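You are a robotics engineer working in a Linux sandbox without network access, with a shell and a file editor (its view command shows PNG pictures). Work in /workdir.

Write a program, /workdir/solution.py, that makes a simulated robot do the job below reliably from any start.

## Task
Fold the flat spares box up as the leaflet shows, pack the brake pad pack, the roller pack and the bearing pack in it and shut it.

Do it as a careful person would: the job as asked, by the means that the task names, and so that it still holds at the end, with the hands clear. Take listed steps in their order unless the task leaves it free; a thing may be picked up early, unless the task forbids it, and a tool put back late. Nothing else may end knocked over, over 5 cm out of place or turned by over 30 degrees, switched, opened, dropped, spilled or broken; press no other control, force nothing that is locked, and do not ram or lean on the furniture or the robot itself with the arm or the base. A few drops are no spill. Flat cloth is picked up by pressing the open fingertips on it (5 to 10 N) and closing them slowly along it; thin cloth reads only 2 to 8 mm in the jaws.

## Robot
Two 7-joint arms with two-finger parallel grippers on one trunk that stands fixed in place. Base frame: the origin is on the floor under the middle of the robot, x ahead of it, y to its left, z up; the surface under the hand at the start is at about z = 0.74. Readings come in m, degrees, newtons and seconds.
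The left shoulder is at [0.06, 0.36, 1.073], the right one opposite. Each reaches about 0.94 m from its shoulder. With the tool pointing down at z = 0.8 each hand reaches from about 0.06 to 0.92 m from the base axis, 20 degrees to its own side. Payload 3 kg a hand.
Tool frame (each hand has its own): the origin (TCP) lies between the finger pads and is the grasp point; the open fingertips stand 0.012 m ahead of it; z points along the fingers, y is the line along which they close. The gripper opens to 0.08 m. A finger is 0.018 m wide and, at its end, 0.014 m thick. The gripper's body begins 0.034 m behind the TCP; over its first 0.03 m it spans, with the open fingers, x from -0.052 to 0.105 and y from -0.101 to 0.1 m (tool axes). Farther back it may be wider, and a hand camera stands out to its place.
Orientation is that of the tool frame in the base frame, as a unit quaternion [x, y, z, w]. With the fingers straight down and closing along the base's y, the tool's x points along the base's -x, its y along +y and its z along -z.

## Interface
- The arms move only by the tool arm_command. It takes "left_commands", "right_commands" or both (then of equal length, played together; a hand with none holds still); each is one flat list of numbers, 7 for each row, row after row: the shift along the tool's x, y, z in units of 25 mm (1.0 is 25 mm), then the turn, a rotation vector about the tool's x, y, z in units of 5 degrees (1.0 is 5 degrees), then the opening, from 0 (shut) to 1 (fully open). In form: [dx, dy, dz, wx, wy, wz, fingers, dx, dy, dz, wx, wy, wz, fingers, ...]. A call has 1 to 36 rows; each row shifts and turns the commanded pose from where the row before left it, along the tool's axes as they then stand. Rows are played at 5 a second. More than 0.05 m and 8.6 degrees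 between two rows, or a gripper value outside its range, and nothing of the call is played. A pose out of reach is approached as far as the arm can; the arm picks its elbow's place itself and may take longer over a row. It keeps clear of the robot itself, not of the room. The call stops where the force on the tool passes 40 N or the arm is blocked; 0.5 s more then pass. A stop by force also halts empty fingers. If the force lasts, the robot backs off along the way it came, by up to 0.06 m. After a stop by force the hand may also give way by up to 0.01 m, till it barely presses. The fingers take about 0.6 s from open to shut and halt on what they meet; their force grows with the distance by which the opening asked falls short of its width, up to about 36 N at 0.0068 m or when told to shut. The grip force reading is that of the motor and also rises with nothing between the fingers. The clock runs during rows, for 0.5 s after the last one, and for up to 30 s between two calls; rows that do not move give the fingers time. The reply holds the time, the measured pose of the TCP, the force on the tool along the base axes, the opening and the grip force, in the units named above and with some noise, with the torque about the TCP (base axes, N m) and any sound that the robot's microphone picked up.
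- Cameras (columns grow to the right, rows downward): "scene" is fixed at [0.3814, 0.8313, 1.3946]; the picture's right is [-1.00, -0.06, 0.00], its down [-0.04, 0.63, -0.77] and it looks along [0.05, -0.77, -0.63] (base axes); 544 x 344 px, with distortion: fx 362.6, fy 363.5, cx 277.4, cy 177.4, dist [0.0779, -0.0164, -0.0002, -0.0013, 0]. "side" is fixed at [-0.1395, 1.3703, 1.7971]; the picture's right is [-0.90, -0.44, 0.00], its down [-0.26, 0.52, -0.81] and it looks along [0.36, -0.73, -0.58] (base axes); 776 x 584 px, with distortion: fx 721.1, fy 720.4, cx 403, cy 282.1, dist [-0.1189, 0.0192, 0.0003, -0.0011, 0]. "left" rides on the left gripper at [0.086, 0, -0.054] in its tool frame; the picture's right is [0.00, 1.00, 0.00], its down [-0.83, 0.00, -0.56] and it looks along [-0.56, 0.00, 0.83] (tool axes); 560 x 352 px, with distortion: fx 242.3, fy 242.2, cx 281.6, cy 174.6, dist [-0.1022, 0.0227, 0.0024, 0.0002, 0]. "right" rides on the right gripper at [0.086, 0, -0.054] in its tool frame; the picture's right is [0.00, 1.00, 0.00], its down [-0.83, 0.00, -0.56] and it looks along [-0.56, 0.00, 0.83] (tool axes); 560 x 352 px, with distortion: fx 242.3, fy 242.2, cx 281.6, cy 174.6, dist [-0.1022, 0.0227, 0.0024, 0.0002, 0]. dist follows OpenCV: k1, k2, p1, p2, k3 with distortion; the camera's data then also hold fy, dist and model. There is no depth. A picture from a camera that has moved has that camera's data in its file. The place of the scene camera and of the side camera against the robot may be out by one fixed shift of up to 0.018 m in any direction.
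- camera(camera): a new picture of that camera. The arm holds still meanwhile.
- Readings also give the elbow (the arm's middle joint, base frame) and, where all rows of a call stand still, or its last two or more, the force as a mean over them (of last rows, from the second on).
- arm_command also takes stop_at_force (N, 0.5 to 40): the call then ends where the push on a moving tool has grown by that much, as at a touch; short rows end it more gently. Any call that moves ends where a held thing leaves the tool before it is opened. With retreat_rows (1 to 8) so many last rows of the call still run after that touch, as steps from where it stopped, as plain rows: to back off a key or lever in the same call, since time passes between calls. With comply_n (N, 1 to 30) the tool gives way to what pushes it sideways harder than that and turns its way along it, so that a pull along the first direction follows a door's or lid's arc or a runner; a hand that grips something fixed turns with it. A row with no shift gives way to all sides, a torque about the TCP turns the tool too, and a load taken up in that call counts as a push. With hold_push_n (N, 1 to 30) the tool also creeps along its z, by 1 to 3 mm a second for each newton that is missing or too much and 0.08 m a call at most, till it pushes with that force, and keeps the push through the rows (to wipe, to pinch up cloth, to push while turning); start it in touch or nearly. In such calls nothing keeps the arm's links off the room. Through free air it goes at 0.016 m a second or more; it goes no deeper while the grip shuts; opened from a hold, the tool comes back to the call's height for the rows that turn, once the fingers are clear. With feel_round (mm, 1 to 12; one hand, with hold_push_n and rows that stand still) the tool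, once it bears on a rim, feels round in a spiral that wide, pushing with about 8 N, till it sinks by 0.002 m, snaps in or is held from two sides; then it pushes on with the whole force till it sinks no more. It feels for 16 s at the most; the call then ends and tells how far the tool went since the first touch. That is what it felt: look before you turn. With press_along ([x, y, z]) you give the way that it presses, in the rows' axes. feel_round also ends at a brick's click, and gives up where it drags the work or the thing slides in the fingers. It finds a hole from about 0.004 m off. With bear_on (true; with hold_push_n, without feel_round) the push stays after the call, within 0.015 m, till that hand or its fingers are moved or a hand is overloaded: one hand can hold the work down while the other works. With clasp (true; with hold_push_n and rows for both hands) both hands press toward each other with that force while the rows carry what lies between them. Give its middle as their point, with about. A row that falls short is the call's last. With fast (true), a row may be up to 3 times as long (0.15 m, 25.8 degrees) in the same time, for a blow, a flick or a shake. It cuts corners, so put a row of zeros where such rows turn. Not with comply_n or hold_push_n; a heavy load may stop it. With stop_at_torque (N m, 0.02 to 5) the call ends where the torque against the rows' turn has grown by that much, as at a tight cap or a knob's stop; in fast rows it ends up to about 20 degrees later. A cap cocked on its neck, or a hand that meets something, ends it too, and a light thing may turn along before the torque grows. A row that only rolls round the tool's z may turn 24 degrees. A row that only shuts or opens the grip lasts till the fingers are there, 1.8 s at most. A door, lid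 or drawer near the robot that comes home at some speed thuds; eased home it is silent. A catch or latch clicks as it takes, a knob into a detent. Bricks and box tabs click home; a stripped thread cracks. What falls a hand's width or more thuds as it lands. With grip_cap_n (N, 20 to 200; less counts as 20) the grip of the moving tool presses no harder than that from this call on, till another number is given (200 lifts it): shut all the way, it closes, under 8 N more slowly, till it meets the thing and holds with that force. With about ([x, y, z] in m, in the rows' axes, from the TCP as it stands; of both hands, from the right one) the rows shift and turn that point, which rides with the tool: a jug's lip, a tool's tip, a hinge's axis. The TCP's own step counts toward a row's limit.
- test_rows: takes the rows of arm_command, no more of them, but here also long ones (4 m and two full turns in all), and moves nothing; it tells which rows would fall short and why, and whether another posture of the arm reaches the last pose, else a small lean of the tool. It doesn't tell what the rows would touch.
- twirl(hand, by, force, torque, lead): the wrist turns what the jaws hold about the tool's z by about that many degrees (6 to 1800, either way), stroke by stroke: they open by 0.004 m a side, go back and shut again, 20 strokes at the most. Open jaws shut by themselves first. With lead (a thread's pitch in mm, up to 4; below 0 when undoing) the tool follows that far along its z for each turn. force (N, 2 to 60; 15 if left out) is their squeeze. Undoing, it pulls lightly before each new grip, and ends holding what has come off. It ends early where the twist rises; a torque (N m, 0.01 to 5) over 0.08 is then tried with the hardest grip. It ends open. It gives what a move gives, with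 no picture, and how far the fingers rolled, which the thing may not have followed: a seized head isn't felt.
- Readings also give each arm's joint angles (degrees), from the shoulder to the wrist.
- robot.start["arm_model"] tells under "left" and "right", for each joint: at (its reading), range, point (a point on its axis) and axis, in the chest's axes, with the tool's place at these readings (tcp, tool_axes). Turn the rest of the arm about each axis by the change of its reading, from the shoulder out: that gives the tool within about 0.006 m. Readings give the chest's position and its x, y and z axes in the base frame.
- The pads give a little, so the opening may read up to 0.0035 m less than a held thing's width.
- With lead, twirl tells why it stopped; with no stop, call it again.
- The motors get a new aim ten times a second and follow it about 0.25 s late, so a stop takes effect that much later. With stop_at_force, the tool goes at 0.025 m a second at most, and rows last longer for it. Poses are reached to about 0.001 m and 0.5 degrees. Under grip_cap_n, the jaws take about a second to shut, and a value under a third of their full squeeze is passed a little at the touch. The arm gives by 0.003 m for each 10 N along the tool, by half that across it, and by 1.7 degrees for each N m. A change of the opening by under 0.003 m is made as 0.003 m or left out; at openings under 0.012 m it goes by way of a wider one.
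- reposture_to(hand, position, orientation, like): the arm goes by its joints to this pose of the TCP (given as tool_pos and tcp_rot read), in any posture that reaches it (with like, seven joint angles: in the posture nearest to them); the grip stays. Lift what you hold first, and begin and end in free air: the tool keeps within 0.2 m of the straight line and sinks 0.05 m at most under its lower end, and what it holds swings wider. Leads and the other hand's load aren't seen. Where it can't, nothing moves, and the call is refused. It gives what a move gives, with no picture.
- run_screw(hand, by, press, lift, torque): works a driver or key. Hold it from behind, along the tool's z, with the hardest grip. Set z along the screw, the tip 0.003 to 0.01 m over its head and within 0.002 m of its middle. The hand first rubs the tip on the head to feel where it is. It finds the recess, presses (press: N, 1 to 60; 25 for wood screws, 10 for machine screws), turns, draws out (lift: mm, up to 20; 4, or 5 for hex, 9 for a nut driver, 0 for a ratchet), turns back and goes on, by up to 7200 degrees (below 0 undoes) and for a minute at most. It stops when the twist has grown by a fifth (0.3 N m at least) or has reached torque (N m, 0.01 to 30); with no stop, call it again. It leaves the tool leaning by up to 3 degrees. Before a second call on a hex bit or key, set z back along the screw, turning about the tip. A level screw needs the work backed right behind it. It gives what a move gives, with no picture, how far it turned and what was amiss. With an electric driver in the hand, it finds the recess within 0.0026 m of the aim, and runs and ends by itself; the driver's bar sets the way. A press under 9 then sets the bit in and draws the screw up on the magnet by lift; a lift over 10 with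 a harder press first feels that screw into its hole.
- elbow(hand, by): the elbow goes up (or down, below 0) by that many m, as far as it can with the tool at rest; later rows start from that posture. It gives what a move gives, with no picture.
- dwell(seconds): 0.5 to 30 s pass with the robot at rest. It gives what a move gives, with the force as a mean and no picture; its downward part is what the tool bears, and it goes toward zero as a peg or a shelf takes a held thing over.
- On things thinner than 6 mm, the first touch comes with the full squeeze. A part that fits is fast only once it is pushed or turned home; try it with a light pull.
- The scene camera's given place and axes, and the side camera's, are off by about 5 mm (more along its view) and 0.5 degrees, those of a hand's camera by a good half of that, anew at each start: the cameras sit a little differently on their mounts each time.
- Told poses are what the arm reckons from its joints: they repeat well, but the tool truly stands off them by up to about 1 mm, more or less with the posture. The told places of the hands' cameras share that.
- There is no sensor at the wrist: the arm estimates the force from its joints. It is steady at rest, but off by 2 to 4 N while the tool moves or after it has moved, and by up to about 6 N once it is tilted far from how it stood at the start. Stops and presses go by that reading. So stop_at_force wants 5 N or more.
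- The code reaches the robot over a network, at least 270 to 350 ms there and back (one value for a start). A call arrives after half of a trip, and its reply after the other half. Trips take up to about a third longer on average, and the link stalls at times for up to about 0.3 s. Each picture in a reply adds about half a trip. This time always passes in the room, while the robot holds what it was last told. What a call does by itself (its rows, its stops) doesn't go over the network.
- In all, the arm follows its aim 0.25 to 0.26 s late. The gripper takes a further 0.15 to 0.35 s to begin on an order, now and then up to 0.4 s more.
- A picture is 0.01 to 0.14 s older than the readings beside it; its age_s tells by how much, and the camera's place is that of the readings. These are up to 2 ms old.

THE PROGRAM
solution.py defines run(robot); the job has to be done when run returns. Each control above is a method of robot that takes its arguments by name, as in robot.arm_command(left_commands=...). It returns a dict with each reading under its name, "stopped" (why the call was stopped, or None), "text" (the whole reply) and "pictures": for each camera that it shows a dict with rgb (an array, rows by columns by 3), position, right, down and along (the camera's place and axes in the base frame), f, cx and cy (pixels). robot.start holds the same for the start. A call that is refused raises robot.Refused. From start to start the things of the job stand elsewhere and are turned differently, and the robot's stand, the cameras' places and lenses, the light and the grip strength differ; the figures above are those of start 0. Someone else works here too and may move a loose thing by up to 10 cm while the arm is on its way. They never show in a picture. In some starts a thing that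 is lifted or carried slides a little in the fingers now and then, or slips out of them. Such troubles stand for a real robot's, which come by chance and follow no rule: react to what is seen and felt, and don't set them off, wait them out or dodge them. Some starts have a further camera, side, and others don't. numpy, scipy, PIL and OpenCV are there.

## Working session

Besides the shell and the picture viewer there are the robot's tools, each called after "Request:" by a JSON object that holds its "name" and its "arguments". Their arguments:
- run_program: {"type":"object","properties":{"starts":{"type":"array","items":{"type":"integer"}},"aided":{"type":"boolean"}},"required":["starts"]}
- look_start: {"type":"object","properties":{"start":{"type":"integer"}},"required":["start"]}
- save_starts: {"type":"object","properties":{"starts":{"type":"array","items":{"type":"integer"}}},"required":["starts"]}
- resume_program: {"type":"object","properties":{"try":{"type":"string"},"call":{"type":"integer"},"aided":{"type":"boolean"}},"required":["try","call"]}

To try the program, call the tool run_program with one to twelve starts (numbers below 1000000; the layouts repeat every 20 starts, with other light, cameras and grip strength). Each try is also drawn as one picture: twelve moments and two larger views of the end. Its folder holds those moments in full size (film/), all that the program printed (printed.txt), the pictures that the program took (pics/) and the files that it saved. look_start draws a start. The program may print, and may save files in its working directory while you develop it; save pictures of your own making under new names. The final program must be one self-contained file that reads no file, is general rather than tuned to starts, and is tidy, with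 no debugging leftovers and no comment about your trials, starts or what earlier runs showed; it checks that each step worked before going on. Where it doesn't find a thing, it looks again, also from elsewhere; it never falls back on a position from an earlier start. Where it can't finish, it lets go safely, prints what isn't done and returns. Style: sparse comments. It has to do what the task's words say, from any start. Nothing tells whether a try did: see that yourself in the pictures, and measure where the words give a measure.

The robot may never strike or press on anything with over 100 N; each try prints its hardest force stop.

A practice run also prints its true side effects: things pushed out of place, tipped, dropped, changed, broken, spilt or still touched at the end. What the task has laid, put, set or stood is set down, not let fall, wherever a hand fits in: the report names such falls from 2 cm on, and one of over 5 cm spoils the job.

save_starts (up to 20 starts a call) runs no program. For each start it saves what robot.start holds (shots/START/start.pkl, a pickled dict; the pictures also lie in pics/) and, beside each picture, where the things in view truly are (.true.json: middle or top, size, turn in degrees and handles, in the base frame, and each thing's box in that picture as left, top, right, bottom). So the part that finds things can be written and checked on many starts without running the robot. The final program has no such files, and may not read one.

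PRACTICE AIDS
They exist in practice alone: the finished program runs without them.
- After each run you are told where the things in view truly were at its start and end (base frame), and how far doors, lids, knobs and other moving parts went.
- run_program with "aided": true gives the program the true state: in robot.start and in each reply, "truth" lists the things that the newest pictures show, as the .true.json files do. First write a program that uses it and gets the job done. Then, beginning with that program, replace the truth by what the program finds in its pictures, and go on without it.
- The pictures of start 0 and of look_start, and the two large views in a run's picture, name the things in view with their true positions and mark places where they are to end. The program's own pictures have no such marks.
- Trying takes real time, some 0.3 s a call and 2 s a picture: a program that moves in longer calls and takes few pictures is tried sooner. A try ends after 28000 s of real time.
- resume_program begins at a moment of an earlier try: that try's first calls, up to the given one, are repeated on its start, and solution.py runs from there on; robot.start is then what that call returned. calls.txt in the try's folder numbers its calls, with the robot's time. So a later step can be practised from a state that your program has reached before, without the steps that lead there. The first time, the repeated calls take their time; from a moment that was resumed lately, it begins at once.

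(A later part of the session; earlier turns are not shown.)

View /tmp/a.png

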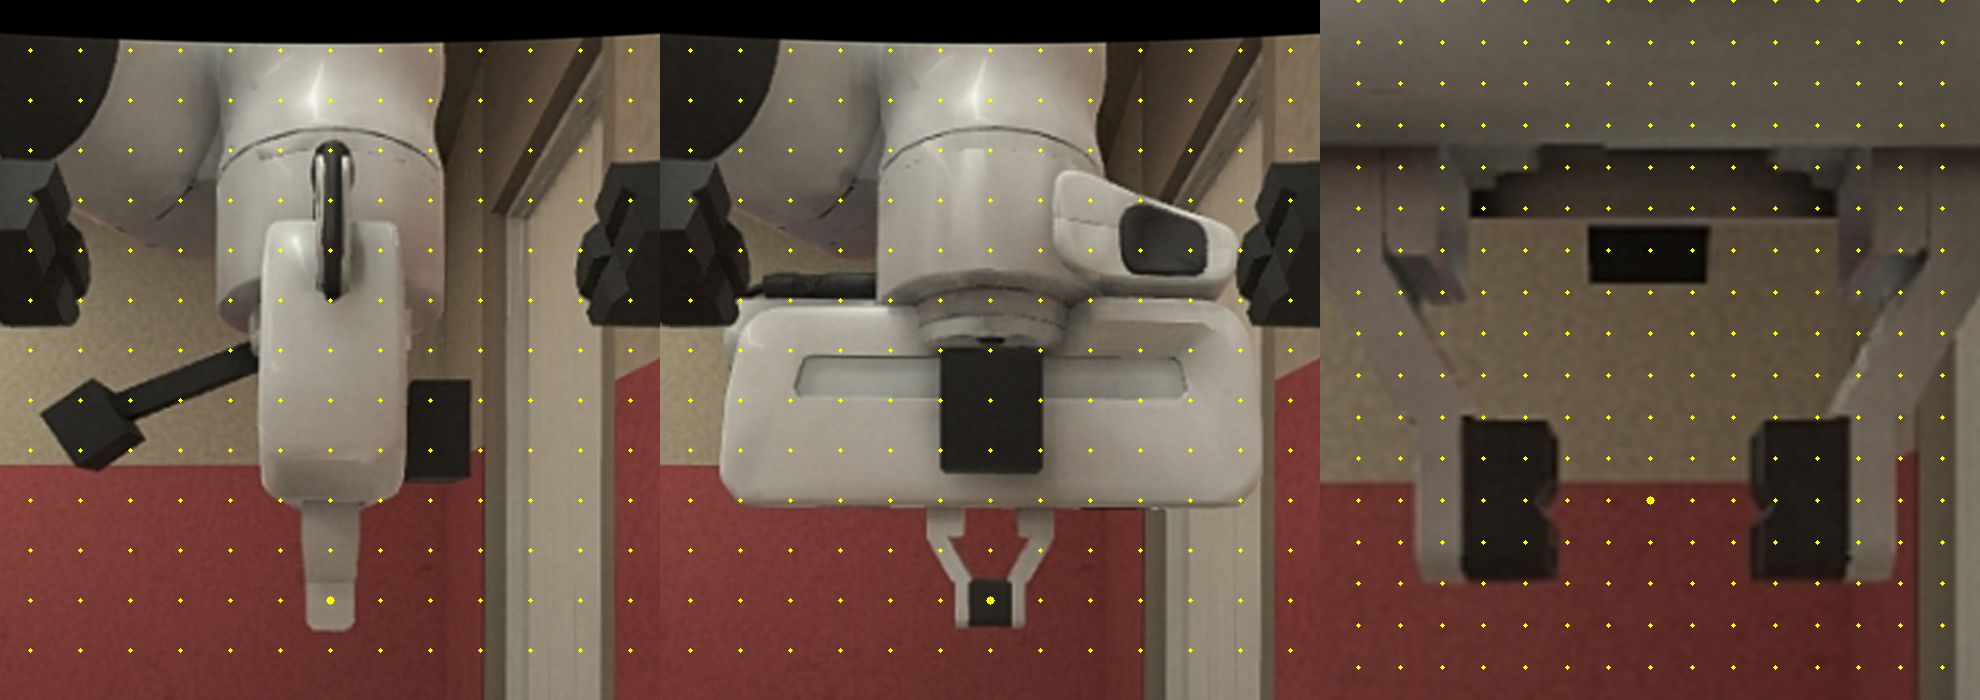

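```bash
cd /workdir; cat > dev/base1.py <<'EOF'
import numpy as np, json, pickle
from scipy.spatial.transform import Rotation as Rot, Slerp
from PIL import Image
np.set_printoptions(precision=1,suppress=True,linewidth=160)
TIP=10.5
def unit(v):
    v=np.asarray(v,float); return v/np.linalg.norm(v)
def rot(axis,deg):
    return Rot.from_rotvec(unit(axis)*np.radians(deg)).as_matrix()
X,Y,Z=np.eye(3)
def att(cam,lx=0,ly=0):
    """fingers down, camera toward azimuth cam; wrist leaning lx toward +x and ly toward +y"""
    x=rot(Z,cam)@X; R=np.column_stack([x,np.cross(-Z,x),-Z])
    a=np.hypot(lx,ly)
    return rot([-ly,lx,0],a)@R if a else R
class Rig:
    # mm, box frame
    def __init__(s,robot):
        s.r=robot; s.last=robot.start; s.cmd={}; s.g={}; s.O=np.zeros(3); s.B=np.eye(3)
        for h in('left','right'):
            s.cmd[h]=s.measw(h); s.g[h]=min(1,robot.start[h+'_finger_gap']/0.08)
    def measw(s,h):
        return np.array(s.last[h+'_tool_pos'],float)*1000,Rot.from_quat(s.last[h+'_tcp_rot']).as_matrix()
    def tobox(s,pose):
        p,R=pose; return s.B.T@(p+R[:,2]*TIP-s.O),s.B.T@R
    def meas(s,h): return s.tobox(s.measw(h))
    def at(s,h): return s.tobox(s.cmd[h])
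    def force(s,h): return s.B.T@np.array(s.last.get(h+'_mean force',s.last[h+'_contact_force']))
    def truth(s,cams=()):
        for c in cams: s.last=s.r.camera(camera=c)
        return {t['name'].replace('flat spares box ',''):t for t in s.last.get('truth',[])}
    def setbox(s):
        b=s.truth()['flat spares box']; s.O=np.array(b['centre'])*1000; s.O[2]=740; s.B=rot(Z,b['yaw'])
    def show(s,tag,cams=()):
        T=s.truth(cams); b=T.get('flat spares box')
        ab=lambda n:''.join(w[0] for w in n.split()) if n!='lid' else n
        print('##',tag,'t',s.last['t'],(s.B.T@(np.array(b['centre'])*1000-s.O),b['yaw'],b['tilt']) if b else None,' '.join(f"{ab(n)}={t['now']:.0f}" for n,t in sorted(T.items()) if 'now' in t and abs(t['now'])>0.5))
    def rows(s,h,wps,step,ang):
        p0,R0=s.at(h); out=[]; g=s.g[h]
        for w in wps:
            p=np.asarray(w[0],float) if w[0] is not None else p0; R=w[1] if len(w)>1 and w[1] is not None else R0
            if len(w)>2 and w[2] is not None: g=w[2]
            rv=Rot.from_matrix(R0.T@R).as_rotvec()
            n=int(max(1,np.ceil(np.linalg.norm(p-p0)/step-1e-6),np.ceil(np.degrees(np.linalg.norm(rv))/ang-1e-6)))
            for k in range(1,n+1): out.append((p0+(p-p0)*k/n,R0@Rot.from_rotvec(rv*k/n).as_matrix(),g))
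            p0,R0=p,R
        return out
    def move(s,left=None,right=None,step=35,ang=8,quiet=False,**kw):
        P={h:s.rows(h,w,step,ang) for h,w in(('left',left),('right',right)) if w}
        n=max(len(v) for v in P.values())
        for h in P: P[h]+=[P[h][-1]]*(n-len(P[h]))
        for k in range(0,n,36):
            a={}
            for h in P:
                rows=[]; p0,R0=s.cmd[h]
                for p,R,g in P[h][k:k+36]:
                    R=s.B@R; p=s.O+s.B@p-R[:,2]*TIP
                    rows+=list(R0.T@(p-p0)/25)+list(np.degrees(Rot.from_matrix(R0.T@R).as_rotvec())/5)+[g]; p0,R0=p,R
                s.cmd[h]=(p0,R0); s.g[h]=g; a[h+'_commands']=[float(x) for x in rows]
            s.last=s.r.arm_command(**a,**kw)
            extra=[l for l in s.last['text'].split('\n') if l.split(':')[0] not in s.last and 'joints allow' not in l]
            for h in P:
                m=s.meas(h); c=s.at(h)
                if not quiet: print(h[0],'t',s.last['t'],'at',m[0],'err',m[0]-c[0],np.degrees(Rot.from_matrix(m[1]@c[1].T).as_rotvec()),'F',s.force(h),'gap %.1f'%(s.last[h+'_finger_gap']*1000),'q',np.round(s.last[h+'_joint angles']).astype(int))
                if s.last['stopped'] or 'hold_push_n' in kw or 'comply_n' in kw or 'out of reach' in s.last['text']: s.cmd[h]=s.measw(h)
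            if extra or s.last['stopped']: print('   >>',s.last['stopped'],extra)
            if s.last['stopped']: break
        return s.last
    def by(s,h,d,**kw):
        return s.move(**{h:[(s.at(h)[0]+np.array(d,float),)]},**kw)
EOF
cat dev/base1.py > solution.py; cat >> solution.py <<'EOF'
def run(robot):
    g=Rig(robot); g.setbox()
    g.move(left=[([20,60,200],att(90,0,20),0),([20,60,15],)],right=[([-100,-150,200],att(-90,0,-10),0),([-170,-50,60],),([-170,-50,10],)])
    g.by('left',[0,0,-14],step=2,stop_at_force=6)
    g.move(left=[(None,)]*6,hold_push_n=12,bear_on=True)
    g.show('held',['scene'])
    g.by('right',[0,0,-14],step=2,stop_at_force=5)
    g.move(right=[(None,)]*3)
    g.by('right',[0,0,1.2])
    g.move(right=[(None,)]*3)
    g.by('right',[14,0,0],step=1,stop_at_force=5)
    g.move(right=[(None,)]*3)
    g.show('edge')
    p0=g.at('right')[0]
    def arc(a,r=53.5): return p0+[53.5-r*np.cos(np.radians(a)),0,r*np.sin(np.radians(a))]
    for a in [5,10,20,30,40]:
        g.move(right=[(arc(a,53),),(None,),(None,),(None,)],step=3); g.show(a)
    g.show('pic',['scene','right'])
    g.by('right',[-25,0,0],step=5); g.show('released')
    g.show('pic',['scene'])
    g.last=robot.dwell(seconds=5); g.show('later',['scene'])
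EOF
```

```text
(no output)
```

Request:
{"name": "run_program", "arguments": {"starts": [2], "aided": true}}

```text
start 2: the program crashed; ended at 9 s after 4 calls; force stops 0; side effects: spares box is still touched; picture: runs/004_start2/film.png
truly, at the start (base frame, m): flat spares box middle [0.449, 0.109, 0.741], turned -1.0 degrees; brake pad pack middle [0.438, -0.238, 0.75], turned -107.0 degrees; flat spares box inside top [0.449, 0.111, 0.743], turned -1.0 degrees; roller pack middle [0.619, -0.097, 0.75], turned -84.0 degrees; bearing pack middle [0.553, -0.288, 0.749], turned -136.0 degrees; leaflet middle [0.822, 0.07, 0.873], turned -86.0 degrees; flat spares box right side middle [0.568, 0.108, 0.741], turned to 0.0 degrees (shut 90.0, open 0.0); flat spares box right back ear middle [0.569, 0.221, 0.741], turned to 0.0 degrees (shut 90.0, open 0.0); flat spares box right front ear middle [0.566, -0.004, 0.741], turned to -0.0 degrees (shut 90.0, open 0.0); flat spares box right lid wing middle [0.559, 0.333, 0.741], turned to 0.0 degrees (shut 90.0, open 0.0); flat spares box inner wall middle [0.448, -0.063, 0.741], turned to -0.0 degrees (shut 90.0, open 0.0); flat spares box back wall middle [0.451, 0.223, 0.741], turned to -0.0 degrees (shut 90.0, open 0.0); flat spares box wall top middle [0.448, -0.034, 0.741], turned to -0.0 degrees (shut 90.0, open 0.0); flat spares box front wall middle [0.448, -0.004, 0.741], turned to -0.0 degrees (shut 90.0, open 0.0); flat spares box lid middle [0.452, 0.331, 0.741], turned to 0.0 degrees (shut 90.0, open 0.0); flat spares box left front ear middle [0.33, -0.002, 0.741], turned to -0.0 degrees (shut 90.0, open 0.0)
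truly, at the end (base frame, m): flat spares box middle [0.449, 0.109, 0.741], turned -1.0 degrees; brake pad pack middle [0.438, -0.238, 0.75], turned -107.0 degrees; flat spares box inside top [0.449, 0.111, 0.743], turned -1.0 degrees; roller pack middle [0.619, -0.097, 0.75], turned -84.0 degrees; bearing pack middle [0.553, -0.288, 0.749], turned -136.0 degrees; flat spares box back wall middle [0.451, 0.222, 0.741], turned to 0.0 degrees (shut 90.0, open 0.0); flat spares box left side middle [0.331, 0.11, 0.741], turned to 0.0 degrees (shut 90.0, open 0.0); flat spares box left front ear middle [0.33, -0.002, 0.742], turned to -0.0 degrees (shut 90.0, open 0.0); flat spares box right back ear middle [0.569, 0.221, 0.741], turned to 0.0 degrees (shut 90.0, open 0.0); flat spares box right side middle [0.568, 0.108, 0.741], turned to 0.0 degrees (shut 90.0, open 0.0); flat spares box left back ear middle [0.333, 0.223, 0.741], turned to 0.0 degrees (shut 90.0, open 0.0); flat spares box lid middle [0.452, 0.33, 0.742], turned to -0.0 degrees (shut 90.0, open 0.0); flat spares box front wall middle [0.448, -0.004, 0.742], turned to -0.0 degrees (shut 90.0, open 0.0); flat spares box right lid wing middle [0.559, 0.333, 0.741], turned to 0.0 degrees (shut 90.0, open 0.0); flat spares box wall top middle [0.448, -0.034, 0.742], turned to -0.0 degrees (shut 90.0, open 0.0); flat spares box right front ear middle [0.566, -0.004, 0.742], turned to -0.0 degrees (shut 90.0, open 0.0)
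truly, parts that move: flat spares box right side turns from 90 (shut) to 0 (open) degrees: 0 at the start, 0 to 0 on the way, 0 at the end; flat spares box right back ear turns from 90 (shut) to 0 (open) degrees: 0 at the start, 0 to 0 on the way, 0 at the end; flat spares box right front ear turns from 90 (shut) to 0 (open) degrees: -0 at the start, -0 to -0 on the way, -0 at the end; flat spares box right lid wing turns from 90 (shut) to 0 (open) degrees: 0 at the start, 0 to 0 on the way, 0 at the end; flat spares box inner wall turns from 90 (shut) to 0 (open) degrees: -0 at the start, -0 to -0 on the way, -0 at the end; flat spares box back wall turns from 90 (shut) to 0 (open) degrees: -0 at the start, -0 to -0 on the way, 0 at the end; flat spares box wall top turns from 90 (shut) to 0 (open) degrees: -0 at the start, -0 to -0 on the way, -0 at the end; flat spares box front wall turns from 90 (shut) to 0 (open) degrees: -0 at the start, -0 to -0 on the way, -0 at the end
l t 4.7 at [19.5 60.  15.5] err [-0.5 -0.   0.5] [0.  0.1 0.1] F [-0.7  0.1  0.4] gap 0.0 q [   7   25   18  142   59   12 -126]
r t 4.7 at [-170.8  -49.9   10.2] err [-0.8  0.1  0.2] [-0.2 -0.   0.1] F [ 2.   0.9 -0.3] gap 0.0 q [ 52  27  10 144  10   0 -38]
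l t 6.7 at [20.  60.2  7.9] err [-0.   0.2  6.9] [0.1 0.2 0.1] F [-1.6  0.7  1.3] gap 0.0 q [   6   26   19  141   60   12 -127]
   >> stopped in row 6 (left hand): the force on the tool changed by as much as was asked; the commanded pose now lies on the row's line, as far along as the tool got []
l t 8.7 at [20.1 60.1  7.7] err [ 0.1 -0.1 -0.2] [ 0.2 -0.2  0. ] F [-3.4  3.1 10.6] gap 0.0 q [   7   26   19  141   60   11 -127]
Traceback (most recent call last):
  File "solution.py", line 76, in run
    g.show('held',['scene'])
    ~~~~~~^^^^^^^^^^^^^^^^^^
  File "solution.py", line 37, in show
    print('##',tag,'t',s.last['t'],(s.B.T@(np.array(b['centre'])*1000-s.O),b['yaw'],b['tilt']) if b else None,' '.join(f"{ab(n)}={t['now']:.0f}" for n,t in sorted(T.items()) if 'now' in t and abs(t['now'])>0.5))
                       ~~~~~~^^^^^
KeyError: 't'
```

```bash
cd /workdir; sed -i 's/TIP=10.5/TIP=12/; s/for c in cams: s.last=s.r.camera(camera=c)/for c in cams: s.last={**s.last,**s.r.camera(camera=c)}/' dev/base1.py solution.py
```

```text
(no output)
```

Request:
{"name": "run_program", "arguments": {"starts": [2], "aided": true}}

```text
start 2: the program ran to its end; ended at 40 s after 21 calls; force stops 0; side effects: spares box is still touched; picture: runs/005_start2/film.png
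truly, at the start (base frame, m): flat spares box middle [0.449, 0.109, 0.741], turned -1.0 degrees; brake pad pack middle [0.438, -0.238, 0.75], turned -107.0 degrees; flat spares box inside top [0.449, 0.111, 0.743], turned -1.0 degrees; roller pack middle [0.619, -0.097, 0.75], turned -84.0 degrees; bearing pack middle [0.553, -0.288, 0.749], turned -136.0 degrees; leaflet middle [0.822, 0.07, 0.873], turned -86.0 degrees; flat spares box right side middle [0.568, 0.108, 0.741], turned to 0.0 degrees (shut 90.0, open 0.0); flat spares box right back ear middle [0.569, 0.221, 0.741], turned to 0.0 degrees (shut 90.0, open 0.0); flat spares box right front ear middle [0.566, -0.004, 0.741], turned to -0.0 degrees (shut 90.0, open 0.0); flat spares box right lid wing middle [0.559, 0.333, 0.741], turned to 0.0 degrees (shut 90.0, open 0.0); flat spares box inner wall middle [0.448, -0.063, 0.741], turned to -0.0 degrees (shut 90.0, open 0.0); flat spares box back wall middle [0.451, 0.223, 0.741], turned to -0.0 degrees (shut 90.0, open 0.0); flat spares box wall top middle [0.448, -0.034, 0.741], turned to -0.0 degrees (shut 90.0, open 0.0); flat spares box front wall middle [0.448, -0.004, 0.741], turned to -0.0 degrees (shut 90.0, open 0.0); flat spares box lid middle [0.452, 0.331, 0.741], turned to 0.0 degrees (shut 90.0, open 0.0); flat spares box left front ear middle [0.33, -0.002, 0.741], turned to -0.0 degrees (shut 90.0, open 0.0)
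truly, at the end (base frame, m): flat spares box middle [0.45, 0.109, 0.741], turned -1.0 degrees; brake pad pack middle [0.438, -0.238, 0.75], turned -107.0 degrees; flat spares box inside top [0.45, 0.11, 0.743], turned -1.0 degrees; roller pack middle [0.619, -0.097, 0.75], turned -84.0 degrees; bearing pack middle [0.553, -0.288, 0.749], turned -136.0 degrees; flat spares box back wall middle [0.451, 0.222, 0.741], turned to 0.0 degrees (shut 90.0, open 0.0); flat spares box left side middle [0.332, 0.11, 0.742], turned to 0.5 degrees (shut 90.0, open 0.0); flat spares box left front ear middle [0.331, -0.003, 0.742], turned to -0.0 degrees (shut 90.0, open 0.0); flat spares box right back ear middle [0.569, 0.22, 0.742], turned to 0.0 degrees (shut 90.0, open 0.0); flat spares box right side middle [0.568, 0.108, 0.742], turned to 0.0 degrees (shut 90.0, open 0.0); flat spares box left back ear middle [0.333, 0.222, 0.742], turned to 0.0 degrees (shut 90.0, open 0.0); flat spares box lid middle [0.452, 0.33, 0.742], turned to -0.0 degrees (shut 90.0, open 0.0); flat spares box front wall middle [0.449, -0.005, 0.742], turned to -0.0 degrees (shut 90.0, open 0.0); flat spares box right lid wing middle [0.56, 0.332, 0.741], turned to 0.0 degrees (shut 90.0, open 0.0); flat spares box wall top middle [0.449, -0.034, 0.742], turned to -0.0 degrees (shut 90.0, open 0.0); flat spares box right front ear middle [0.567, -0.005, 0.742], turned to -0.0 degrees (shut 90.0, open 0.0)
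truly, parts that move: flat spares box right side turns from 90 (shut) to 0 (open) degrees: 0 at the start, 0 to 0 on the way, 0 at the end; flat spares box right back ear turns from 90 (shut) to 0 (open) degrees: 0 at the start, 0 to 0 on the way, 0 at the end; flat spares box right front ear turns from 90 (shut) to 0 (open) degrees: -0 at the start, -0 to -0 on the way, -0 at the end; flat spares box right lid wing turns from 90 (shut) to 0 (open) degrees: 0 at the start, 0 to 0 on the way, 0 at the end; flat spares box inner wall turns from 90 (shut) to 0 (open) degrees: -0 at the start, -0 to -0 on the way, -0 at the end; flat spares box back wall turns from 90 (shut) to 0 (open) degrees: -0 at the start, -0 to -0 on the way, 0 at the end; flat spares box wall top turns from 90 (shut) to 0 (open) degrees: -0 at the start, -0 to -0 on the way, -0 at the end; flat spares box front wall turns from 90 (shut) to 0 (open) degrees: -0 at the start, -0 to -0 on the way, -0 at the end
e on the tool changed by as much as was asked; the commanded pose now lies on the row's line, as far along as the tool got []
l t 8.8 at [20.1 59.4  6.2] err [ 0.7 -0.8 -0.3] [ 0.2 -0.2  0. ] F [-3.6  2.5 10.5] gap 0.0 q [   7   26   19  141   60   11 -127]
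## held t 8.8 (array([1., 0., 1.]), -1.0, 0) 
r t 11.4 at [-171.3  -49.6    1.7] err [-1.3  0.4  5.7] [-0.2  0.  -0.1] F [ 1.4 -0.4  0.6] gap 0.0 q [ 52  28  10 144  10  -1 -38]
   >> stopped in row 7 (right hand): the force on the tool changed by as much as was asked; the commanded pose now lies on the row's line, as far along as the tool got []
r t 12.8 at [-171.3  -49.5    1.8] err [0.  0.  0.1] [ 0.1 -0.1 -0. ] F [ 1.4 -0.2  0.1] gap 0.0 q [ 52  28  10 144  10  -1 -38]
r t 13.8 at [-171.3  -49.7    3.1] err [ 0.  -0.2  0.2] [ 0.1 -0.1 -0. ] F [-0.3 -0.1 -0.6] gap 0.0 q [ 52  28  10 144  10  -1 -38]
r t 15.3 at [-171.3  -49.8    2.9] err [ 0.  -0.3  0. ] [ 0.1 -0.1 -0. ] F [-0.2 -0.2 -0.5] gap 0.0 q [ 52  28  10 144  10  -1 -38]
r t 18.9 at [-157.4  -49.7    3.5] err [-0.1 -0.2  0.6] [0. 0. 0.] F [0.8 1.2 0. ] gap 0.0 q [ 51  28  10 143   9   0 -39]
r t 20.3 at [-157.4  -49.7    3.6] err [-0.1 -0.1  0.7] [ 0.1 -0.1 -0. ] F [0.5 1.2 0.1] gap 0.0 q [ 51  28  10 143   9   0 -39]
## edge t 20.3 (array([1., 0., 1.]), -1.0, 0) 
r t 22.1 at [-156.3  -50.1    6.9] err [ 0.3 -0.5 -0.6] [ 0.1 -0.1 -0. ] F [ 1.2  1.5 -0.1] gap 0.0 q [ 50  28  10 143   9   1 -39]
## 5 t 22.1 (array([1., 0., 1.]), -1.0, 0) 
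r t 24.0 at [-155.1  -50.    12. ] err [ 0.9 -0.4 -0.1] [ 0.1 -0.1 -0. ] F [ 1.7  0.2 -0.4] gap 0.0 q [ 50  27  10 144   9   1 -39]
## 10 t 24.0 (array([1., 0., 1.]), -1.0, 0) 
r t 26.2 at [-153.3  -49.4   21.4] err [0.3 0.1 0.4] [ 0.1 -0.1 -0. ] F [ 0.9 -0.7  0.9] gap 0.0 q [ 50  25  10 144   9   3 -39]
## 20 t 26.2 (array([1., 0., 1.]), -1.0, 0) 
r t 28.4 at [-148.8  -50.    29.5] err [ 0.9 -0.5  0.1] [ 0.1 -0.1 -0. ] F [ 0.2  1.3 -0.2] gap 0.0 q [ 49  24  11 144   9   4 -39]
## 30 t 28.4 (array([1., 0., 1.]), -1.0, 0) 
r t 30.6 at [-143.9  -49.8   37.6] err [ 0.5 -0.2  0.6] [ 0.1 -0.1 -0. ] F [ 2.  -0.9  1. ] gap 0.0 q [ 49  23  11 144   9   6 -40]
## 40 t 30.6 (array([1., 0., 1.]), -1.0, 0) 
## pic t 30.6 (array([1., 0., 1.]), -1.0, 0) 
r t 33.4 at [-168.7  -49.5   37.7] err [0.7 0.1 0.7] [ 0.1 -0.1 -0. ] F [ 2.3  0.5 -2. ] gap 0.0 q [ 52  22  11 146   9   4 -37]
## released t 33.4 (array([1., 0., 1.]), -1.0, 0) 
## pic t 33.4 (array([1., 0., 1.]), -1.0, 0) 
## later t 39.7 (array([1., 0., 1.]), -1.0, 0)
```

```bash
cd /workdir; cat dev/base1.py > solution.py; cat >> solution.py <<'EOF'
def run(robot):
    g=Rig(robot); g.setbox()
    g.move(left=[([20,60,200],att(90,0,20),0),([20,60,15],)],right=[([-100,-150,200],att(-90,0,-10),0),([-166,-50,60],),([-166,-50,10],)],quiet=True)
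    g.by('left',[0,0,-14],step=2,stop_at_force=6,quiet=True)
    g.move(left=[(None,)]*6,hold_push_n=15,bear_on=True)
    g.by('right',[0,0,-14],step=2,stop_at_force=5)
    g.by('right',[0,0,0.2])
    for k in range(2):
      g.by('right',[16,0,0],step=1,stop_at_force=5)
      if g.last['stopped']: break
    g.move(right=[(None,)]*3)
    g.by('right',[0.7,0,0])
    g.show('edge')
    p0=g.at('right')[0]
    def arc(a,r=53.5): return p0+[53.5-r*np.cos(np.radians(a)),0,r*np.sin(np.radians(a))]
    for a in [5,10,20,30,40]:
        g.move(right=[(arc(a,53),),(None,),(None,),(None,)],step=3); g.show(a)
    g.show('pic',['scene','right'])
    g.by('right',[-25,0,0],step=5); g.show('released')
    g.show('pic',['scene'])
    g.last=robot.dwell(seconds=5); g.show('later',['scene'])
EOF
```

```text
(no output)
```

Request:
{"name": "run_program", "arguments": {"starts": [2], "aided": true}}

```text
start 2: the program ran to its end; ended at 38 s after 19 calls; force stops 0; side effects: spares box is still touched; picture: runs/006_start2/film.png
truly, at the start (base frame, m): flat spares box middle [0.449, 0.109, 0.741], turned -1.0 degrees; brake pad pack middle [0.438, -0.238, 0.75], turned -107.0 degrees; flat spares box inside top [0.449, 0.111, 0.743], turned -1.0 degrees; roller pack middle [0.619, -0.097, 0.75], turned -84.0 degrees; bearing pack middle [0.553, -0.288, 0.749], turned -136.0 degrees; leaflet middle [0.822, 0.07, 0.873], turned -86.0 degrees; flat spares box right side middle [0.568, 0.108, 0.741], turned to 0.0 degrees (shut 90.0, open 0.0); flat spares box right back ear middle [0.569, 0.221, 0.741], turned to 0.0 degrees (shut 90.0, open 0.0); flat spares box right front ear middle [0.566, -0.004, 0.741], turned to -0.0 degrees (shut 90.0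, open 0.0); flat spares box right lid wing middle [0.559, 0.333, 0.741], turned to 0.0 degrees (shut 90.0, open 0.0); flat spares box inner wall middle [0.448, -0.063, 0.741], turned to -0.0 degrees (shut 90.0, open 0.0); flat spares box back wall middle [0.451, 0.223, 0.741], turned to -0.0 degrees (shut 90.0, open 0.0); flat spares box wall top middle [0.448, -0.034, 0.741], turned to -0.0 degrees (shut 90.0, open 0.0); flat spares box front wall middle [0.448, -0.004, 0.741], turned to -0.0 degrees (shut 90.0, open 0.0); flat spares box lid middle [0.452, 0.331, 0.741], turned to 0.0 degrees (shut 90.0, open 0.0); flat spares box left front ear middle [0.33, -0.002, 0.741], turned to -0.0 degrees (shut 90.0, open 0.0)
truly, at the end (base frame, m): flat spares box middle [0.451, 0.108, 0.741], turned 0.0 degrees; brake pad pack middle [0.438, -0.238, 0.75], turned -107.0 degrees; flat spares box inside top [0.451, 0.11, 0.743], turned 0.0 degrees; roller pack middle [0.619, -0.097, 0.75], turned -84.0 degrees; bearing pack middle [0.553, -0.288, 0.749], turned -136.0 degrees; flat spares box back wall middle [0.451, 0.222, 0.741], turned to 0.1 degrees (shut 90.0, open 0.0); flat spares box left side middle [0.333, 0.109, 0.742], turned to 0.4 degrees (shut 90.0, open 0.0); flat spares box left front ear middle [0.332, -0.004, 0.742], turned to -0.0 degrees (shut 90.0, open 0.0); flat spares box right back ear middle [0.569, 0.221, 0.742], turned to 0.1 degrees (shut 90.0, open 0.0); flat spares box right side middle [0.569, 0.108, 0.742], turned to 0.1 degrees (shut 90.0, open 0.0); flat spares box left back ear middle [0.333, 0.221, 0.742], turned to 0.1 degrees (shut 90.0, open 0.0); flat spares box lid middle [0.452, 0.33, 0.742], turned to -0.1 degrees (shut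 90.0, open 0.0); flat spares box front wall middle [0.45, -0.005, 0.742], turned to -0.0 degrees (shut 90.0, open 0.0); flat spares box right lid wing middle [0.559, 0.333, 0.742], turned to 0.0 degrees (shut 90.0, open 0.0); flat spares box wall top middle [0.45, -0.035, 0.742], turned to -0.0 degrees (shut 90.0, open 0.0); flat spares box right front ear middle [0.568, -0.004, 0.742], turned to -0.0 degrees (shut 90.0, open 0.0)
truly, parts that move: flat spares box right side turns from 90 (shut) to 0 (open) degrees: 0 at the start, 0 to 0.1 on the way, 0.1 at the end; flat spares box right back ear turns from 90 (shut) to 0 (open) degrees: 0 at the start, 0 to 0.1 on the way, 0.1 at the end; flat spares box right front ear turns from 90 (shut) to 0 (open) degrees: -0 at the start, -0 to -0 on the way, -0 at the end; flat spares box right lid wing turns from 90 (shut) to 0 (open) degrees: 0 at the start, 0 to 0 on the way, 0 at the end; flat spares box inner wall turns from 90 (shut) to 0 (open) degrees: -0 at the start, -0 to -0 on the way, -0 at the end; flat spares box back wall turns from 90 (shut) to 0 (open) degrees: -0 at the start, -0 to 0.1 on the way, 0.1 at the end; flat spares box wall top turns from 90 (shut) to 0 (open) degrees: -0 at the start, -0 to -0 on the way, -0 at the end; flat spares box front wall turns from 90 (shut) to 0 (open) degrees: -0 at the start, -0 to -0 on the way, -0 at the end
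n row 6 (left hand): the force on the tool changed by as much as was asked; the commanded pose now lies on the row's line, as far along as the tool got []
l t 8.8 at [19.9 59.5  6.2] err [ 0.1 -0.1 -0.4] [ 0.3 -0.1  0. ] F [-4.8  3.3 13.9] gap 0.0 q [   7   26   19  141   60   12 -126]
r t 10.8 at [-167.1  -49.7    1.9] err [-1.1  0.3  5.9] [-0.  -0.1 -0.2] F [ 1.9 -0.4  0.4] gap 0.0 q [ 52  28  10 144  10  -1 -38]
   >> stopped in row 6 (right hand): the force on the tool changed by as much as was asked; the commanded pose now lies on the row's line, as far along as the tool got []
r t 11.8 at [-167.1  -49.6    1.9] err [-0.   0.1 -0.2] [0. 0. 0.] F [ 2.  -0.5  0.5] gap 0.0 q [ 52  28  10 144  10  -1 -38]
r t 15.2 at [-156.7  -49.7    1.9] err [-5.6  0.1 -0.2] [ 0. -0.  0.] F [ 0.1 -0.3  0.4] gap 0.0 q [ 51  29  10 143   9   0 -39]
   >> stopped in row 13 (right hand): the force on the tool changed by as much as was asked; the commanded pose now lies on the row's line, as far along as the tool got []
r t 16.6 at [-156.7  -49.7    1.9] err [0. 0. 0.] [0. 0. 0.] F [ 0.2 -0.3  0.3] gap 0.0 q [ 51  29  10 143   9   0 -39]
r t 17.7 at [-156.3  -49.8    2. ] err [-0.3 -0.1  0.1] [ 0. -0.  0.] F [-1.9 -0.2  0.5] gap 0.0 q [ 51  29  10 143   9   0 -39]
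## edge t 17.7 (array([1., 0., 1.]), -1.0, 0) 
r t 19.5 at [-155.7  -49.9    6.5] err [-0.4 -0.3 -0. ] [ 0.   0.  -0.1] F [-0.2 -0.  -1.4] gap 0.0 q [ 50  28  10 143   9   1 -39]
## 5 t 19.5 (array([1., 0., 1.]), 0.0, 0) ls=4
r t 21.4 at [-153.7  -49.7   11.1] err [ 1. -0. -0.] [ 0.1 -0.1 -0.1] F [-1.1  1.6 -0.9] gap 0.0 q [ 50  27  10 143   9   1 -39]
## 10 t 21.4 (array([2., 0., 1.]), 0.0, 0) 
r t 23.6 at [-151.6  -49.9   20.4] err [ 0.7 -0.2  0.4] [ 0. -0.  0.] F [ 0.8 -0.2 -0.1] gap 0.0 q [ 50  26  10 144   9   2 -39]
## 20 t 23.6 (array([2., 0., 1.]), 0.0, 0) 
r t 25.8 at [-148.4  -49.7   29. ] err [ 0.  -0.1  0.6] [ 0. -0.  0.] F [ 1.5 -0.2  0.3] gap 0.0 q [ 49  24  11 144   9   4 -39]
## 30 t 25.8 (array([2., 0., 1.]), 0.0, 0) 
r t 28.0 at [-143.   -49.6   36.7] err [0.1 0.  0.7] [ 0. -0.  0.] F [ 1.1  1.4 -1.1] gap 0.0 q [ 49  23  11 144   9   5 -40]
## 40 t 28.0 (array([2., 0., 1.]), 0.0, 0) 
## pic t 28.0 (array([2., 0., 1.]), 0.0, 0) 
r t 30.8 at [-167.6  -49.5   36.1] err [0.5 0.1 0.1] [ 0.1 -0.1 -0. ] F [ 1.6 -0.2 -0.9] gap 0.0 q [ 52  22  10 146   9   4 -37]
## released t 30.8 (array([2., 0., 1.]), 0.0, 0) 
## pic t 30.8 (array([2., 0., 1.]), 0.0, 0) 
## later t 37.0 (array([ 2., -1.,  1.]), 0.0, 0)
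```

```bash
cd /workdir; cat dev/base1.py > solution.py; cat >> solution.py <<'EOF'
def run(robot):
    g=Rig(robot); g.setbox()
    g.move(left=[([20,50,200],att(90,0,20),1),([20,50,15],)],right=[([-100,-150,200],att(-90,0,-10),0),([-166,-40,60],),([-166,-40,10],)],quiet=True)
    g.by('left',[0,0,-14],step=2,stop_at_force=6,quiet=True)
    g.move(left=[(None,)]*6,hold_push_n=22,bear_on=True)
    g.by('right',[0,0,-14],step=2,stop_at_force=5,quiet=True)
    g.by('right',[0,0,0.2],quiet=True)
    g.by('right',[16,0,0],step=1,stop_at_force=5)
    g.by('right',[1.5,0,0])
    g.show('edge')
    p0=g.at('right')[0]
    def arc(a,r=53.5): return p0+[53.5-r*np.cos(np.radians(a)),0,r*np.sin(np.radians(a))]
    for a in [5,10,20,30]:
        g.move(right=[(arc(a,53),),(None,),(None,)],step=3); g.show(a)
    if g.truth(['scene'])['left side']['now']<15: return
    g.by('right',[-15,0,0],step=5); g.show('released')
    g.last=robot.dwell(seconds=5); g.show('later')
    g.move(right=[([-170,-40,3],),])
    for x,z in [(-150,3),(-135,12),(-125,25),(-107,35),(-92,35),(-80,30),(-70,20)]:
        g.move(right=[([x,-40,z],),(None,),(None,)],step=5); g.show('push')
        g.move(right=[([-165,-40,z+5 if z>10 else z],),(None,)],step=8,quiet=True); g.show('  released')
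        g.last=robot.dwell(seconds=3); g.show('  later')
EOF
sed -i "s/if extra or s.last\['stopped'\]: print('   >>',s.last\['stopped'\],extra)/if extra or (s.last['stopped'] and 'as was asked' not in s.last['stopped']): print('   >>',s.last['stopped'],extra)/" dev/base1.py solution.py
```

```text
(no output)
```

Request:
{"name": "run_program", "arguments": {"starts": [2], "aided": true}}

```text
start 2: the program ran to its end; ended at 25 s after 12 calls; force stops 0; side effects: spares box is still touched; picture: runs/007_start2/film.png
truly, at the start (base frame, m): flat spares box middle [0.449, 0.109, 0.741], turned -1.0 degrees; brake pad pack middle [0.438, -0.238, 0.75], turned -107.0 degrees; flat spares box inside top [0.449, 0.111, 0.743], turned -1.0 degrees; roller pack middle [0.619, -0.097, 0.75], turned -84.0 degrees; bearing pack middle [0.553, -0.288, 0.749], turned -136.0 degrees; leaflet middle [0.822, 0.07, 0.873], turned -86.0 degrees; flat spares box right side middle [0.568, 0.108, 0.741], turned to 0.0 degrees (shut 90.0, open 0.0); flat spares box right back ear middle [0.569, 0.221, 0.741], turned to 0.0 degrees (shut 90.0, open 0.0); flat spares box right front ear middle [0.566, -0.004, 0.741], turned to -0.0 degrees (shut 90.0, open 0.0); flat spares box right lid wing middle [0.559, 0.333, 0.741], turned to 0.0 degrees (shut 90.0, open 0.0); flat spares box inner wall middle [0.448, -0.063, 0.741], turned to -0.0 degrees (shut 90.0, open 0.0); flat spares box back wall middle [0.451, 0.223, 0.741], turned to -0.0 degrees (shut 90.0, open 0.0); flat spares box wall top middle [0.448, -0.034, 0.741], turned to -0.0 degrees (shut 90.0, open 0.0); flat spares box front wall middle [0.448, -0.004, 0.741], turned to -0.0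 degrees (shut 90.0, open 0.0); flat spares box lid middle [0.452, 0.331, 0.741], turned to 0.0 degrees (shut 90.0, open 0.0); flat spares box left front ear middle [0.33, -0.002, 0.741], turned to -0.0 degrees (shut 90.0, open 0.0)
truly, at the end (base frame, m): flat spares box middle [0.451, 0.108, 0.741], turned 0.0 degrees; brake pad pack middle [0.438, -0.238, 0.75], turned -107.0 degrees; flat spares box inside top [0.451, 0.11, 0.743], turned 0.0 degrees; roller pack middle [0.619, -0.097, 0.75], turned -84.0 degrees; bearing pack middle [0.553, -0.288, 0.749], turned -136.0 degrees; flat spares box left side middle [0.333, 0.108, 0.741], turned to 0.0 degrees (shut 90.0, open 0.0); flat spares box back wall middle [0.451, 0.221, 0.741], turned to 0.1 degrees (shut 90.0, open 0.0); flat spares box left front ear middle [0.333, -0.004, 0.742], turned to -0.0 degrees (shut 90.0, open 0.0); flat spares box right side middle [0.569, 0.107, 0.742], turned to 0.1 degrees (shut 90.0, open 0.0); flat spares box right back ear middle [0.569, 0.22, 0.742], turned to 0.1 degrees (shut 90.0, open 0.0); flat spares box left back ear middle [0.333, 0.221, 0.742], turned to 0.1 degrees (shut 90.0, open 0.0); flat spares box lid middle [0.452, 0.329, 0.742], turned to -0.1 degrees (shut 90.0, open 0.0); flat spares box front wall middle [0.451, -0.005, 0.742], turned to -0.0 degrees (shut 90.0, open 0.0); flat spares box wall top middle [0.45, -0.035, 0.742], turned to -0.0 degrees (shut 90.0, open 0.0); flat spares box right lid wing middle [0.56, 0.332, 0.742], turned to 0.0 degrees (shut 90.0, open 0.0); flat spares box right front ear middle [0.569, -0.005, 0.742], turned to -0.0 degrees (shut 90.0, open 0.0)
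truly, parts that move: flat spares box right side turns from 90 (shut) to 0 (open) degrees: 0 at the start, 0 to 0.1 on the way, 0.1 at the end; flat spares box right back ear turns from 90 (shut) to 0 (open) degrees: 0 at the start, 0 to 0.1 on the way, 0.1 at the end; flat spares box right front ear turns from 90 (shut) to 0 (open) degrees: -0 at the start, -0 to -0 on the way, -0 at the end; flat spares box right lid wing turns from 90 (shut) to 0 (open) degrees: 0 at the start, 0 to 0 on the way, 0 at the end; flat spares box inner wall turns from 90 (shut) to 0 (open) degrees: -0 at the start, -0 to -0 on the way, -0 at the end; flat spares box back wall turns from 90 (shut) to 0 (open) degrees: -0 at the start, -0 to 0.1 on the way, 0.1 at the end; flat spares box wall top turns from 90 (shut) to 0 (open) degrees: -0 at the start, -0 to -0 on the way, -0 at the end; flat spares box front wall turns from 90 (shut) to 0 (open) degrees: -0 at the start, -0 to -0 on the way, -0 at the end
l t 8.8 at [20.5 49.8  6. ] err [ 0.5 -0.8 -0.5] [ 0.2 -0.1  0. ] F [-5.8  6.4 18.6] gap 79.8 q [   7   27   20  141   59   11 -125]
r t 15.6 at [-156.1  -39.8    2. ] err [-5.2 -0.5  0. ] [-0. -0. -0.] F [0.2 0.8 0.8] gap 0.0 q [ 51  29  10 141   9   1 -39]
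r t 16.6 at [-155.8  -39.9    2. ] err [-1.2 -0.1  0. ] [-0. -0. -0.] F [-1.9  0.7  1.2] gap 0.0 q [ 51  29  10 141   9   1 -39]
## edge t 16.6 (array([ 1., -1.,  1.]), 0.0, 0) 
r t 18.2 at [-155.4  -40.     5.5] err [-1.5 -0.2 -1.1] [-0.1  0.1  0. ] F [-3.2 -0.9 -0.5] gap 0.0 q [ 51  29  10 142   9   1 -39]
## 5 t 18.2 (array([ 1., -1.,  1.]), 0.0, 0) ls=4
r t 19.9 at [-154.5  -40.4   10.3] err [-1.2 -0.6 -0.9] [-0.   0.2  0. ] F [-3.  -1.1 -2.4] gap 0.0 q [ 51  28  10 142   9   2 -39]
## 10 t 19.9 (array([ 2., -1.,  1.]), 0.0, 0) ls=9
r t 21.9 at [-150.3  -39.4   19.9] err [ 0.6  0.4 -0.2] [-0. -0. -0.] F [0.8 0.9 0.2] gap 0.0 q [ 50  26  10 142   9   3 -39]
## 20 t 21.9 (array([ 2., -1.,  1.]), 0.0, 0) 
r t 23.9 at [-146.3  -39.4   28.9] err [0.7 0.4 0.4] [-0. -0. -0.] F [ 0.8  0.2 -0.1] gap 0.0 q [ 50  25  10 142   9   5 -39]
## 30 t 23.9 (array([ 2., -1.,  1.]), 0.0, 0)
```

```bash
cd /workdir; cat dev/base1.py > solution.py; cat >> solution.py <<'EOF'
def run(robot):
    g=Rig(robot); g.setbox()
    y=-40; R0=att(-90,-1.2,0); gap=76
    xc=-148+gap/2
    g.move(left=[([20,60,200],att(90,0,20),1),([20,60,15],)],right=[([-100,-150,200],R0,gap/80),([xc,y,60],),([xc,y,8],)],quiet=True)
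    g.by('left',[0,0,-14],step=2,stop_at_force=6,quiet=True)
    g.move(left=[(None,)]*6,hold_push_n=12,bear_on=True)
    g.by('right',[0,0,-10],step=2,stop_at_force=5)
    g.move(right=[(None,)]*6,hold_push_n=20)
    g.move(right=[(None,None,68/80)]*4)
    g.show('edge')
    p0=g.at('right')[0]
    piv=p0+R0@np.array([0,0,0])+np.array([34+12,0,0])
    def pose(phi,gp):
        Q=rot(Y,phi)
        return (piv+Q@np.array([-gp/2-12,0,0]),Q@R0,gp/80)
    for phi,gp in [(5,68),(10,68),(15,68),(20,65),(25,65),(30,62)]:
        g.move(right=[pose(phi,gp),(None,),(None,)],step=3,ang=3); g.show(phi); print(g.last['right_grip_force'])
    if g.truth(['scene','left'])['left side']['now']<15: return
    g.move(right=[(None,None,1),(g.at('right')[0]+[-15,0,25],),([-130,y,80],R0)],step=5); g.show('released')
    g.last=robot.dwell(seconds=5); g.show('later')
    g.move(right=[([-170,y,60],att(-90,0,-10),0),([-170,y,4],),],quiet=True)
    for x,z in [(-150,8),(-135,15),(-125,25),(-107,35),(-92,35),(-80,30),(-70,20)]:
        g.move(right=[([x,y,z],),(None,),(None,)],step=5); g.show('push')
        g.move(right=[([-165,y,z+5 if z>10 else z],),(None,)],step=8,quiet=True); g.show('  released')
        g.last=robot.dwell(seconds=3); g.show('  later')
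EOF
```

```text
(no output)
```

Request:
{"name": "run_program", "arguments": {"starts": [2], "aided": true}}

```text
start 2: the program ran to its end; ended at 25 s after 14 calls; force stops 1, the hardest at 40 N; side effects: spares box is still touched; picture: runs/008_start2/film.png
truly, at the start (base frame, m): flat spares box middle [0.449, 0.109, 0.741], turned -1.0 degrees; brake pad pack middle [0.438, -0.238, 0.75], turned -107.0 degrees; flat spares box inside top [0.449, 0.111, 0.743], turned -1.0 degrees; roller pack middle [0.619, -0.097, 0.75], turned -84.0 degrees; bearing pack middle [0.553, -0.288, 0.749], turned -136.0 degrees; leaflet middle [0.822, 0.07, 0.873], turned -86.0 degrees; flat spares box right side middle [0.568, 0.108, 0.741], turned to 0.0 degrees (shut 90.0, open 0.0); flat spares box right back ear middle [0.569, 0.221, 0.741], turned to 0.0 degrees (shut 90.0, open 0.0); flat spares box right front ear middle [0.566, -0.004, 0.741], turned to -0.0 degrees (shut 90.0, open 0.0); flat spares box right lid wing middle [0.559, 0.333, 0.741], turned to 0.0 degrees (shut 90.0, open 0.0); flat spares box inner wall middle [0.448, -0.063, 0.741], turned to -0.0 degrees (shut 90.0, open 0.0); flat spares box back wall middle [0.451, 0.223, 0.741], turned to -0.0 degrees (shut 90.0, open 0.0); flat spares box wall top middle [0.448, -0.034, 0.741], turned to -0.0 degrees (shut 90.0, open 0.0); flat spares box front wall middle [0.448, -0.004, 0.741], turned to -0.0 degrees (shut 90.0, open 0.0); flat spares box lid middle [0.452, 0.331, 0.741], turned to 0.0 degrees (shut 90.0, open 0.0); flat spares box left front ear middle [0.33, -0.002, 0.741], turned to -0.0 degrees (shut 90.0, open 0.0)
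truly, at the end (base frame, m): flat spares box middle [0.451, 0.109, 0.741], turned -1.0 degrees; brake pad pack middle [0.438, -0.238, 0.75], turned -107.0 degrees; flat spares box inside top [0.451, 0.111, 0.743], turned -1.0 degrees; roller pack middle [0.619, -0.097, 0.75], turned -84.0 degrees; bearing pack middle [0.553, -0.288, 0.749], turned -136.0 degrees; flat spares box left side middle [0.333, 0.11, 0.742], turned to 0.1 degrees (shut 90.0, open 0.0); flat spares box back wall middle [0.452, 0.222, 0.741], turned to 0.0 degrees (shut 90.0, open 0.0); flat spares box left front ear middle [0.332, -0.002, 0.742], turned to 0.0 degrees (shut 90.0, open 0.0); flat spares box right back ear middle [0.57, 0.221, 0.742], turned to 0.1 degrees (shut 90.0, open 0.0); flat spares box right side middle [0.569, 0.108, 0.742], turned to 0.1 degrees (shut 90.0, open 0.0); flat spares box front wall middle [0.45, -0.004, 0.742], turned to 0.1 degrees (shut 90.0, open 0.0); flat spares box left back ear middle [0.334, 0.223, 0.742], turned to 0.1 degrees (shut 90.0, open 0.0); flat spares box wall top middle [0.449, -0.034, 0.742], turned to -0.0 degrees (shut 90.0, open 0.0); flat spares box lid middle [0.453, 0.33, 0.742], turned to -0.0 degrees (shut 90.0, open 0.0); flat spares box inner wall middle [0.449, -0.063, 0.742], turned to -0.0 degrees (shut 90.0, open 0.0); flat spares box right lid wing middle [0.561, 0.333, 0.742], turned to 0.0 degrees (shut 90.0, open 0.0)
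truly, parts that move: flat spares box right side turns from 90 (shut) to 0 (open) degrees: 0 at the start, 0 to 0.1 on the way, 0.1 at the end; flat spares box right back ear turns from 90 (shut) to 0 (open) degrees: 0 at the start, 0 to 0.1 on the way, 0.1 at the end; flat spares box right front ear turns from 90 (shut) to 0 (open) degrees: -0 at the start, -0 to -0 on the way, -0 at the end; flat spares box right lid wing turns from 90 (shut) to 0 (open) degrees: 0 at the start, 0 to 0 on the way, 0 at the end; flat spares box inner wall turns from 90 (shut) to 0 (open) degrees: -0 at the start, -0 to -0 on the way, -0 at the end; flat spares box back wall turns from 90 (shut) to 0 (open) degrees: -0 at the start, -0 to 0.1 on the way, 0 at the end; flat spares box wall top turns from 90 (shut) to 0 (open) degrees: -0 at the start, -0 to -0 on the way, -0 at the end; flat spares box front wall turns from 90 (shut) to 0 (open) degrees: -0 at the start, -0 to 0.1 on the way, 0.1 at the end
l t 8.8 at [19.9 59.6  6.3] err [ 0.5 -0.3 -0.2] [ 0.1 -0.1  0. ] F [-4.2  2.4 10.7] gap 79.8 q [   7   26   19  141   60   11 -127]
r t 10.6 at [-110.6  -39.9    2.4] err [-0.6  0.1  4.4] [ 0.  -0.1  0. ] F [ 1.3 -0.2 -0.6] gap 75.9 q [ 46  31   9 132 -19  17 -17]
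r t 12.6 at [-110.3  -40.     1.6] err [ 0.4 -0.1 -0.8] [ 0.1 -0.4 -0.2] F [-3.2 -5.9 17.9] gap 75.4 q [ 46  31   8 132 -20  17 -16]
r t 13.8 at [-108.4  -39.9    2.2] err [1.9 0.1 0.6] [ 0.  -0.3 -0.3] F [-3.6 -6.9 20.9] gap 68.4 q [ 47  31   8 132 -20  17 -16]
   >> stopped in row 2 (right hand): the force on the tool passed its limit at 40 N (the readings are from after the stop); the commanded pose is now the measured one []
## edge t 13.8 (array([2., 0., 1.]), 0.0, 0) 
r t 15.5 at [-108.3  -38.8    6.2] err [-0.   1.1  0. ] [0.1 0.1 0.2] F [0.4 0.1 0.8] gap 68.4 q [ 38  32  16 130 -14  22 -24]
## 5 t 15.5 (array([2., 0., 1.]), 0.0, 0) 
0.1
r t 17.1 at [-107.2  -39.6    9.2] err [ 0.5  0.3 -1. ] [ 0.1 -1.3  0.3] F [ 2.1 -0.6  1.6] gap 68.4 q [ 34  32  20 129 -10  25 -29]
## 10 t 17.1 (array([3. , 0.1, 1. ]), 0.0, 0) 
0.1
r t 18.7 at [-107.2  -39.6    9.2] err [-0.4  0.3 -4.9] [ 0.1 -6.3  0.3] F [ 2.1 -1.1  1.2] gap 68.4 q [ 34  32  20 129 -10  25 -28]
## 15 t 18.7 (array([3. , 0.1, 1. ]), 0.0, 0) 
0.1
r t 20.3 at [-107.4  -38.6    9.3] err [-3.2  1.3 -8.1] [  0.2 -10.9   0.2] F [1.3 0.3 1.4] gap 65.3 q [ 34  32  20 129 -10  25 -29]
## 20 t 20.3 (array([2., 0., 1.]), -1.0, 0) 
0.1
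r t 21.9 at [-107.4  -38.6    9.3] err [ -4.7   1.3 -11.7] [  0.2 -15.9   0.2] F [1.3 0.3 1.3] gap 65.3 q [ 34  32  20 129 -10  25 -29]
## 25 t 21.9 (array([2., 0., 1.]), -1.0, 0) 
0.0
r t 23.6 at [-108.3  -39.6    9.2] err [ -8.7   0.3 -14.5] [  0.3 -21.    0. ] F [ 1.1 -0.9  0.2] gap 62.4 q [ 34  32  20 129 -10  25 -29]
## 30 t 23.6 (array([2., 0., 1.]), -1.0, 0) 
0.1
```

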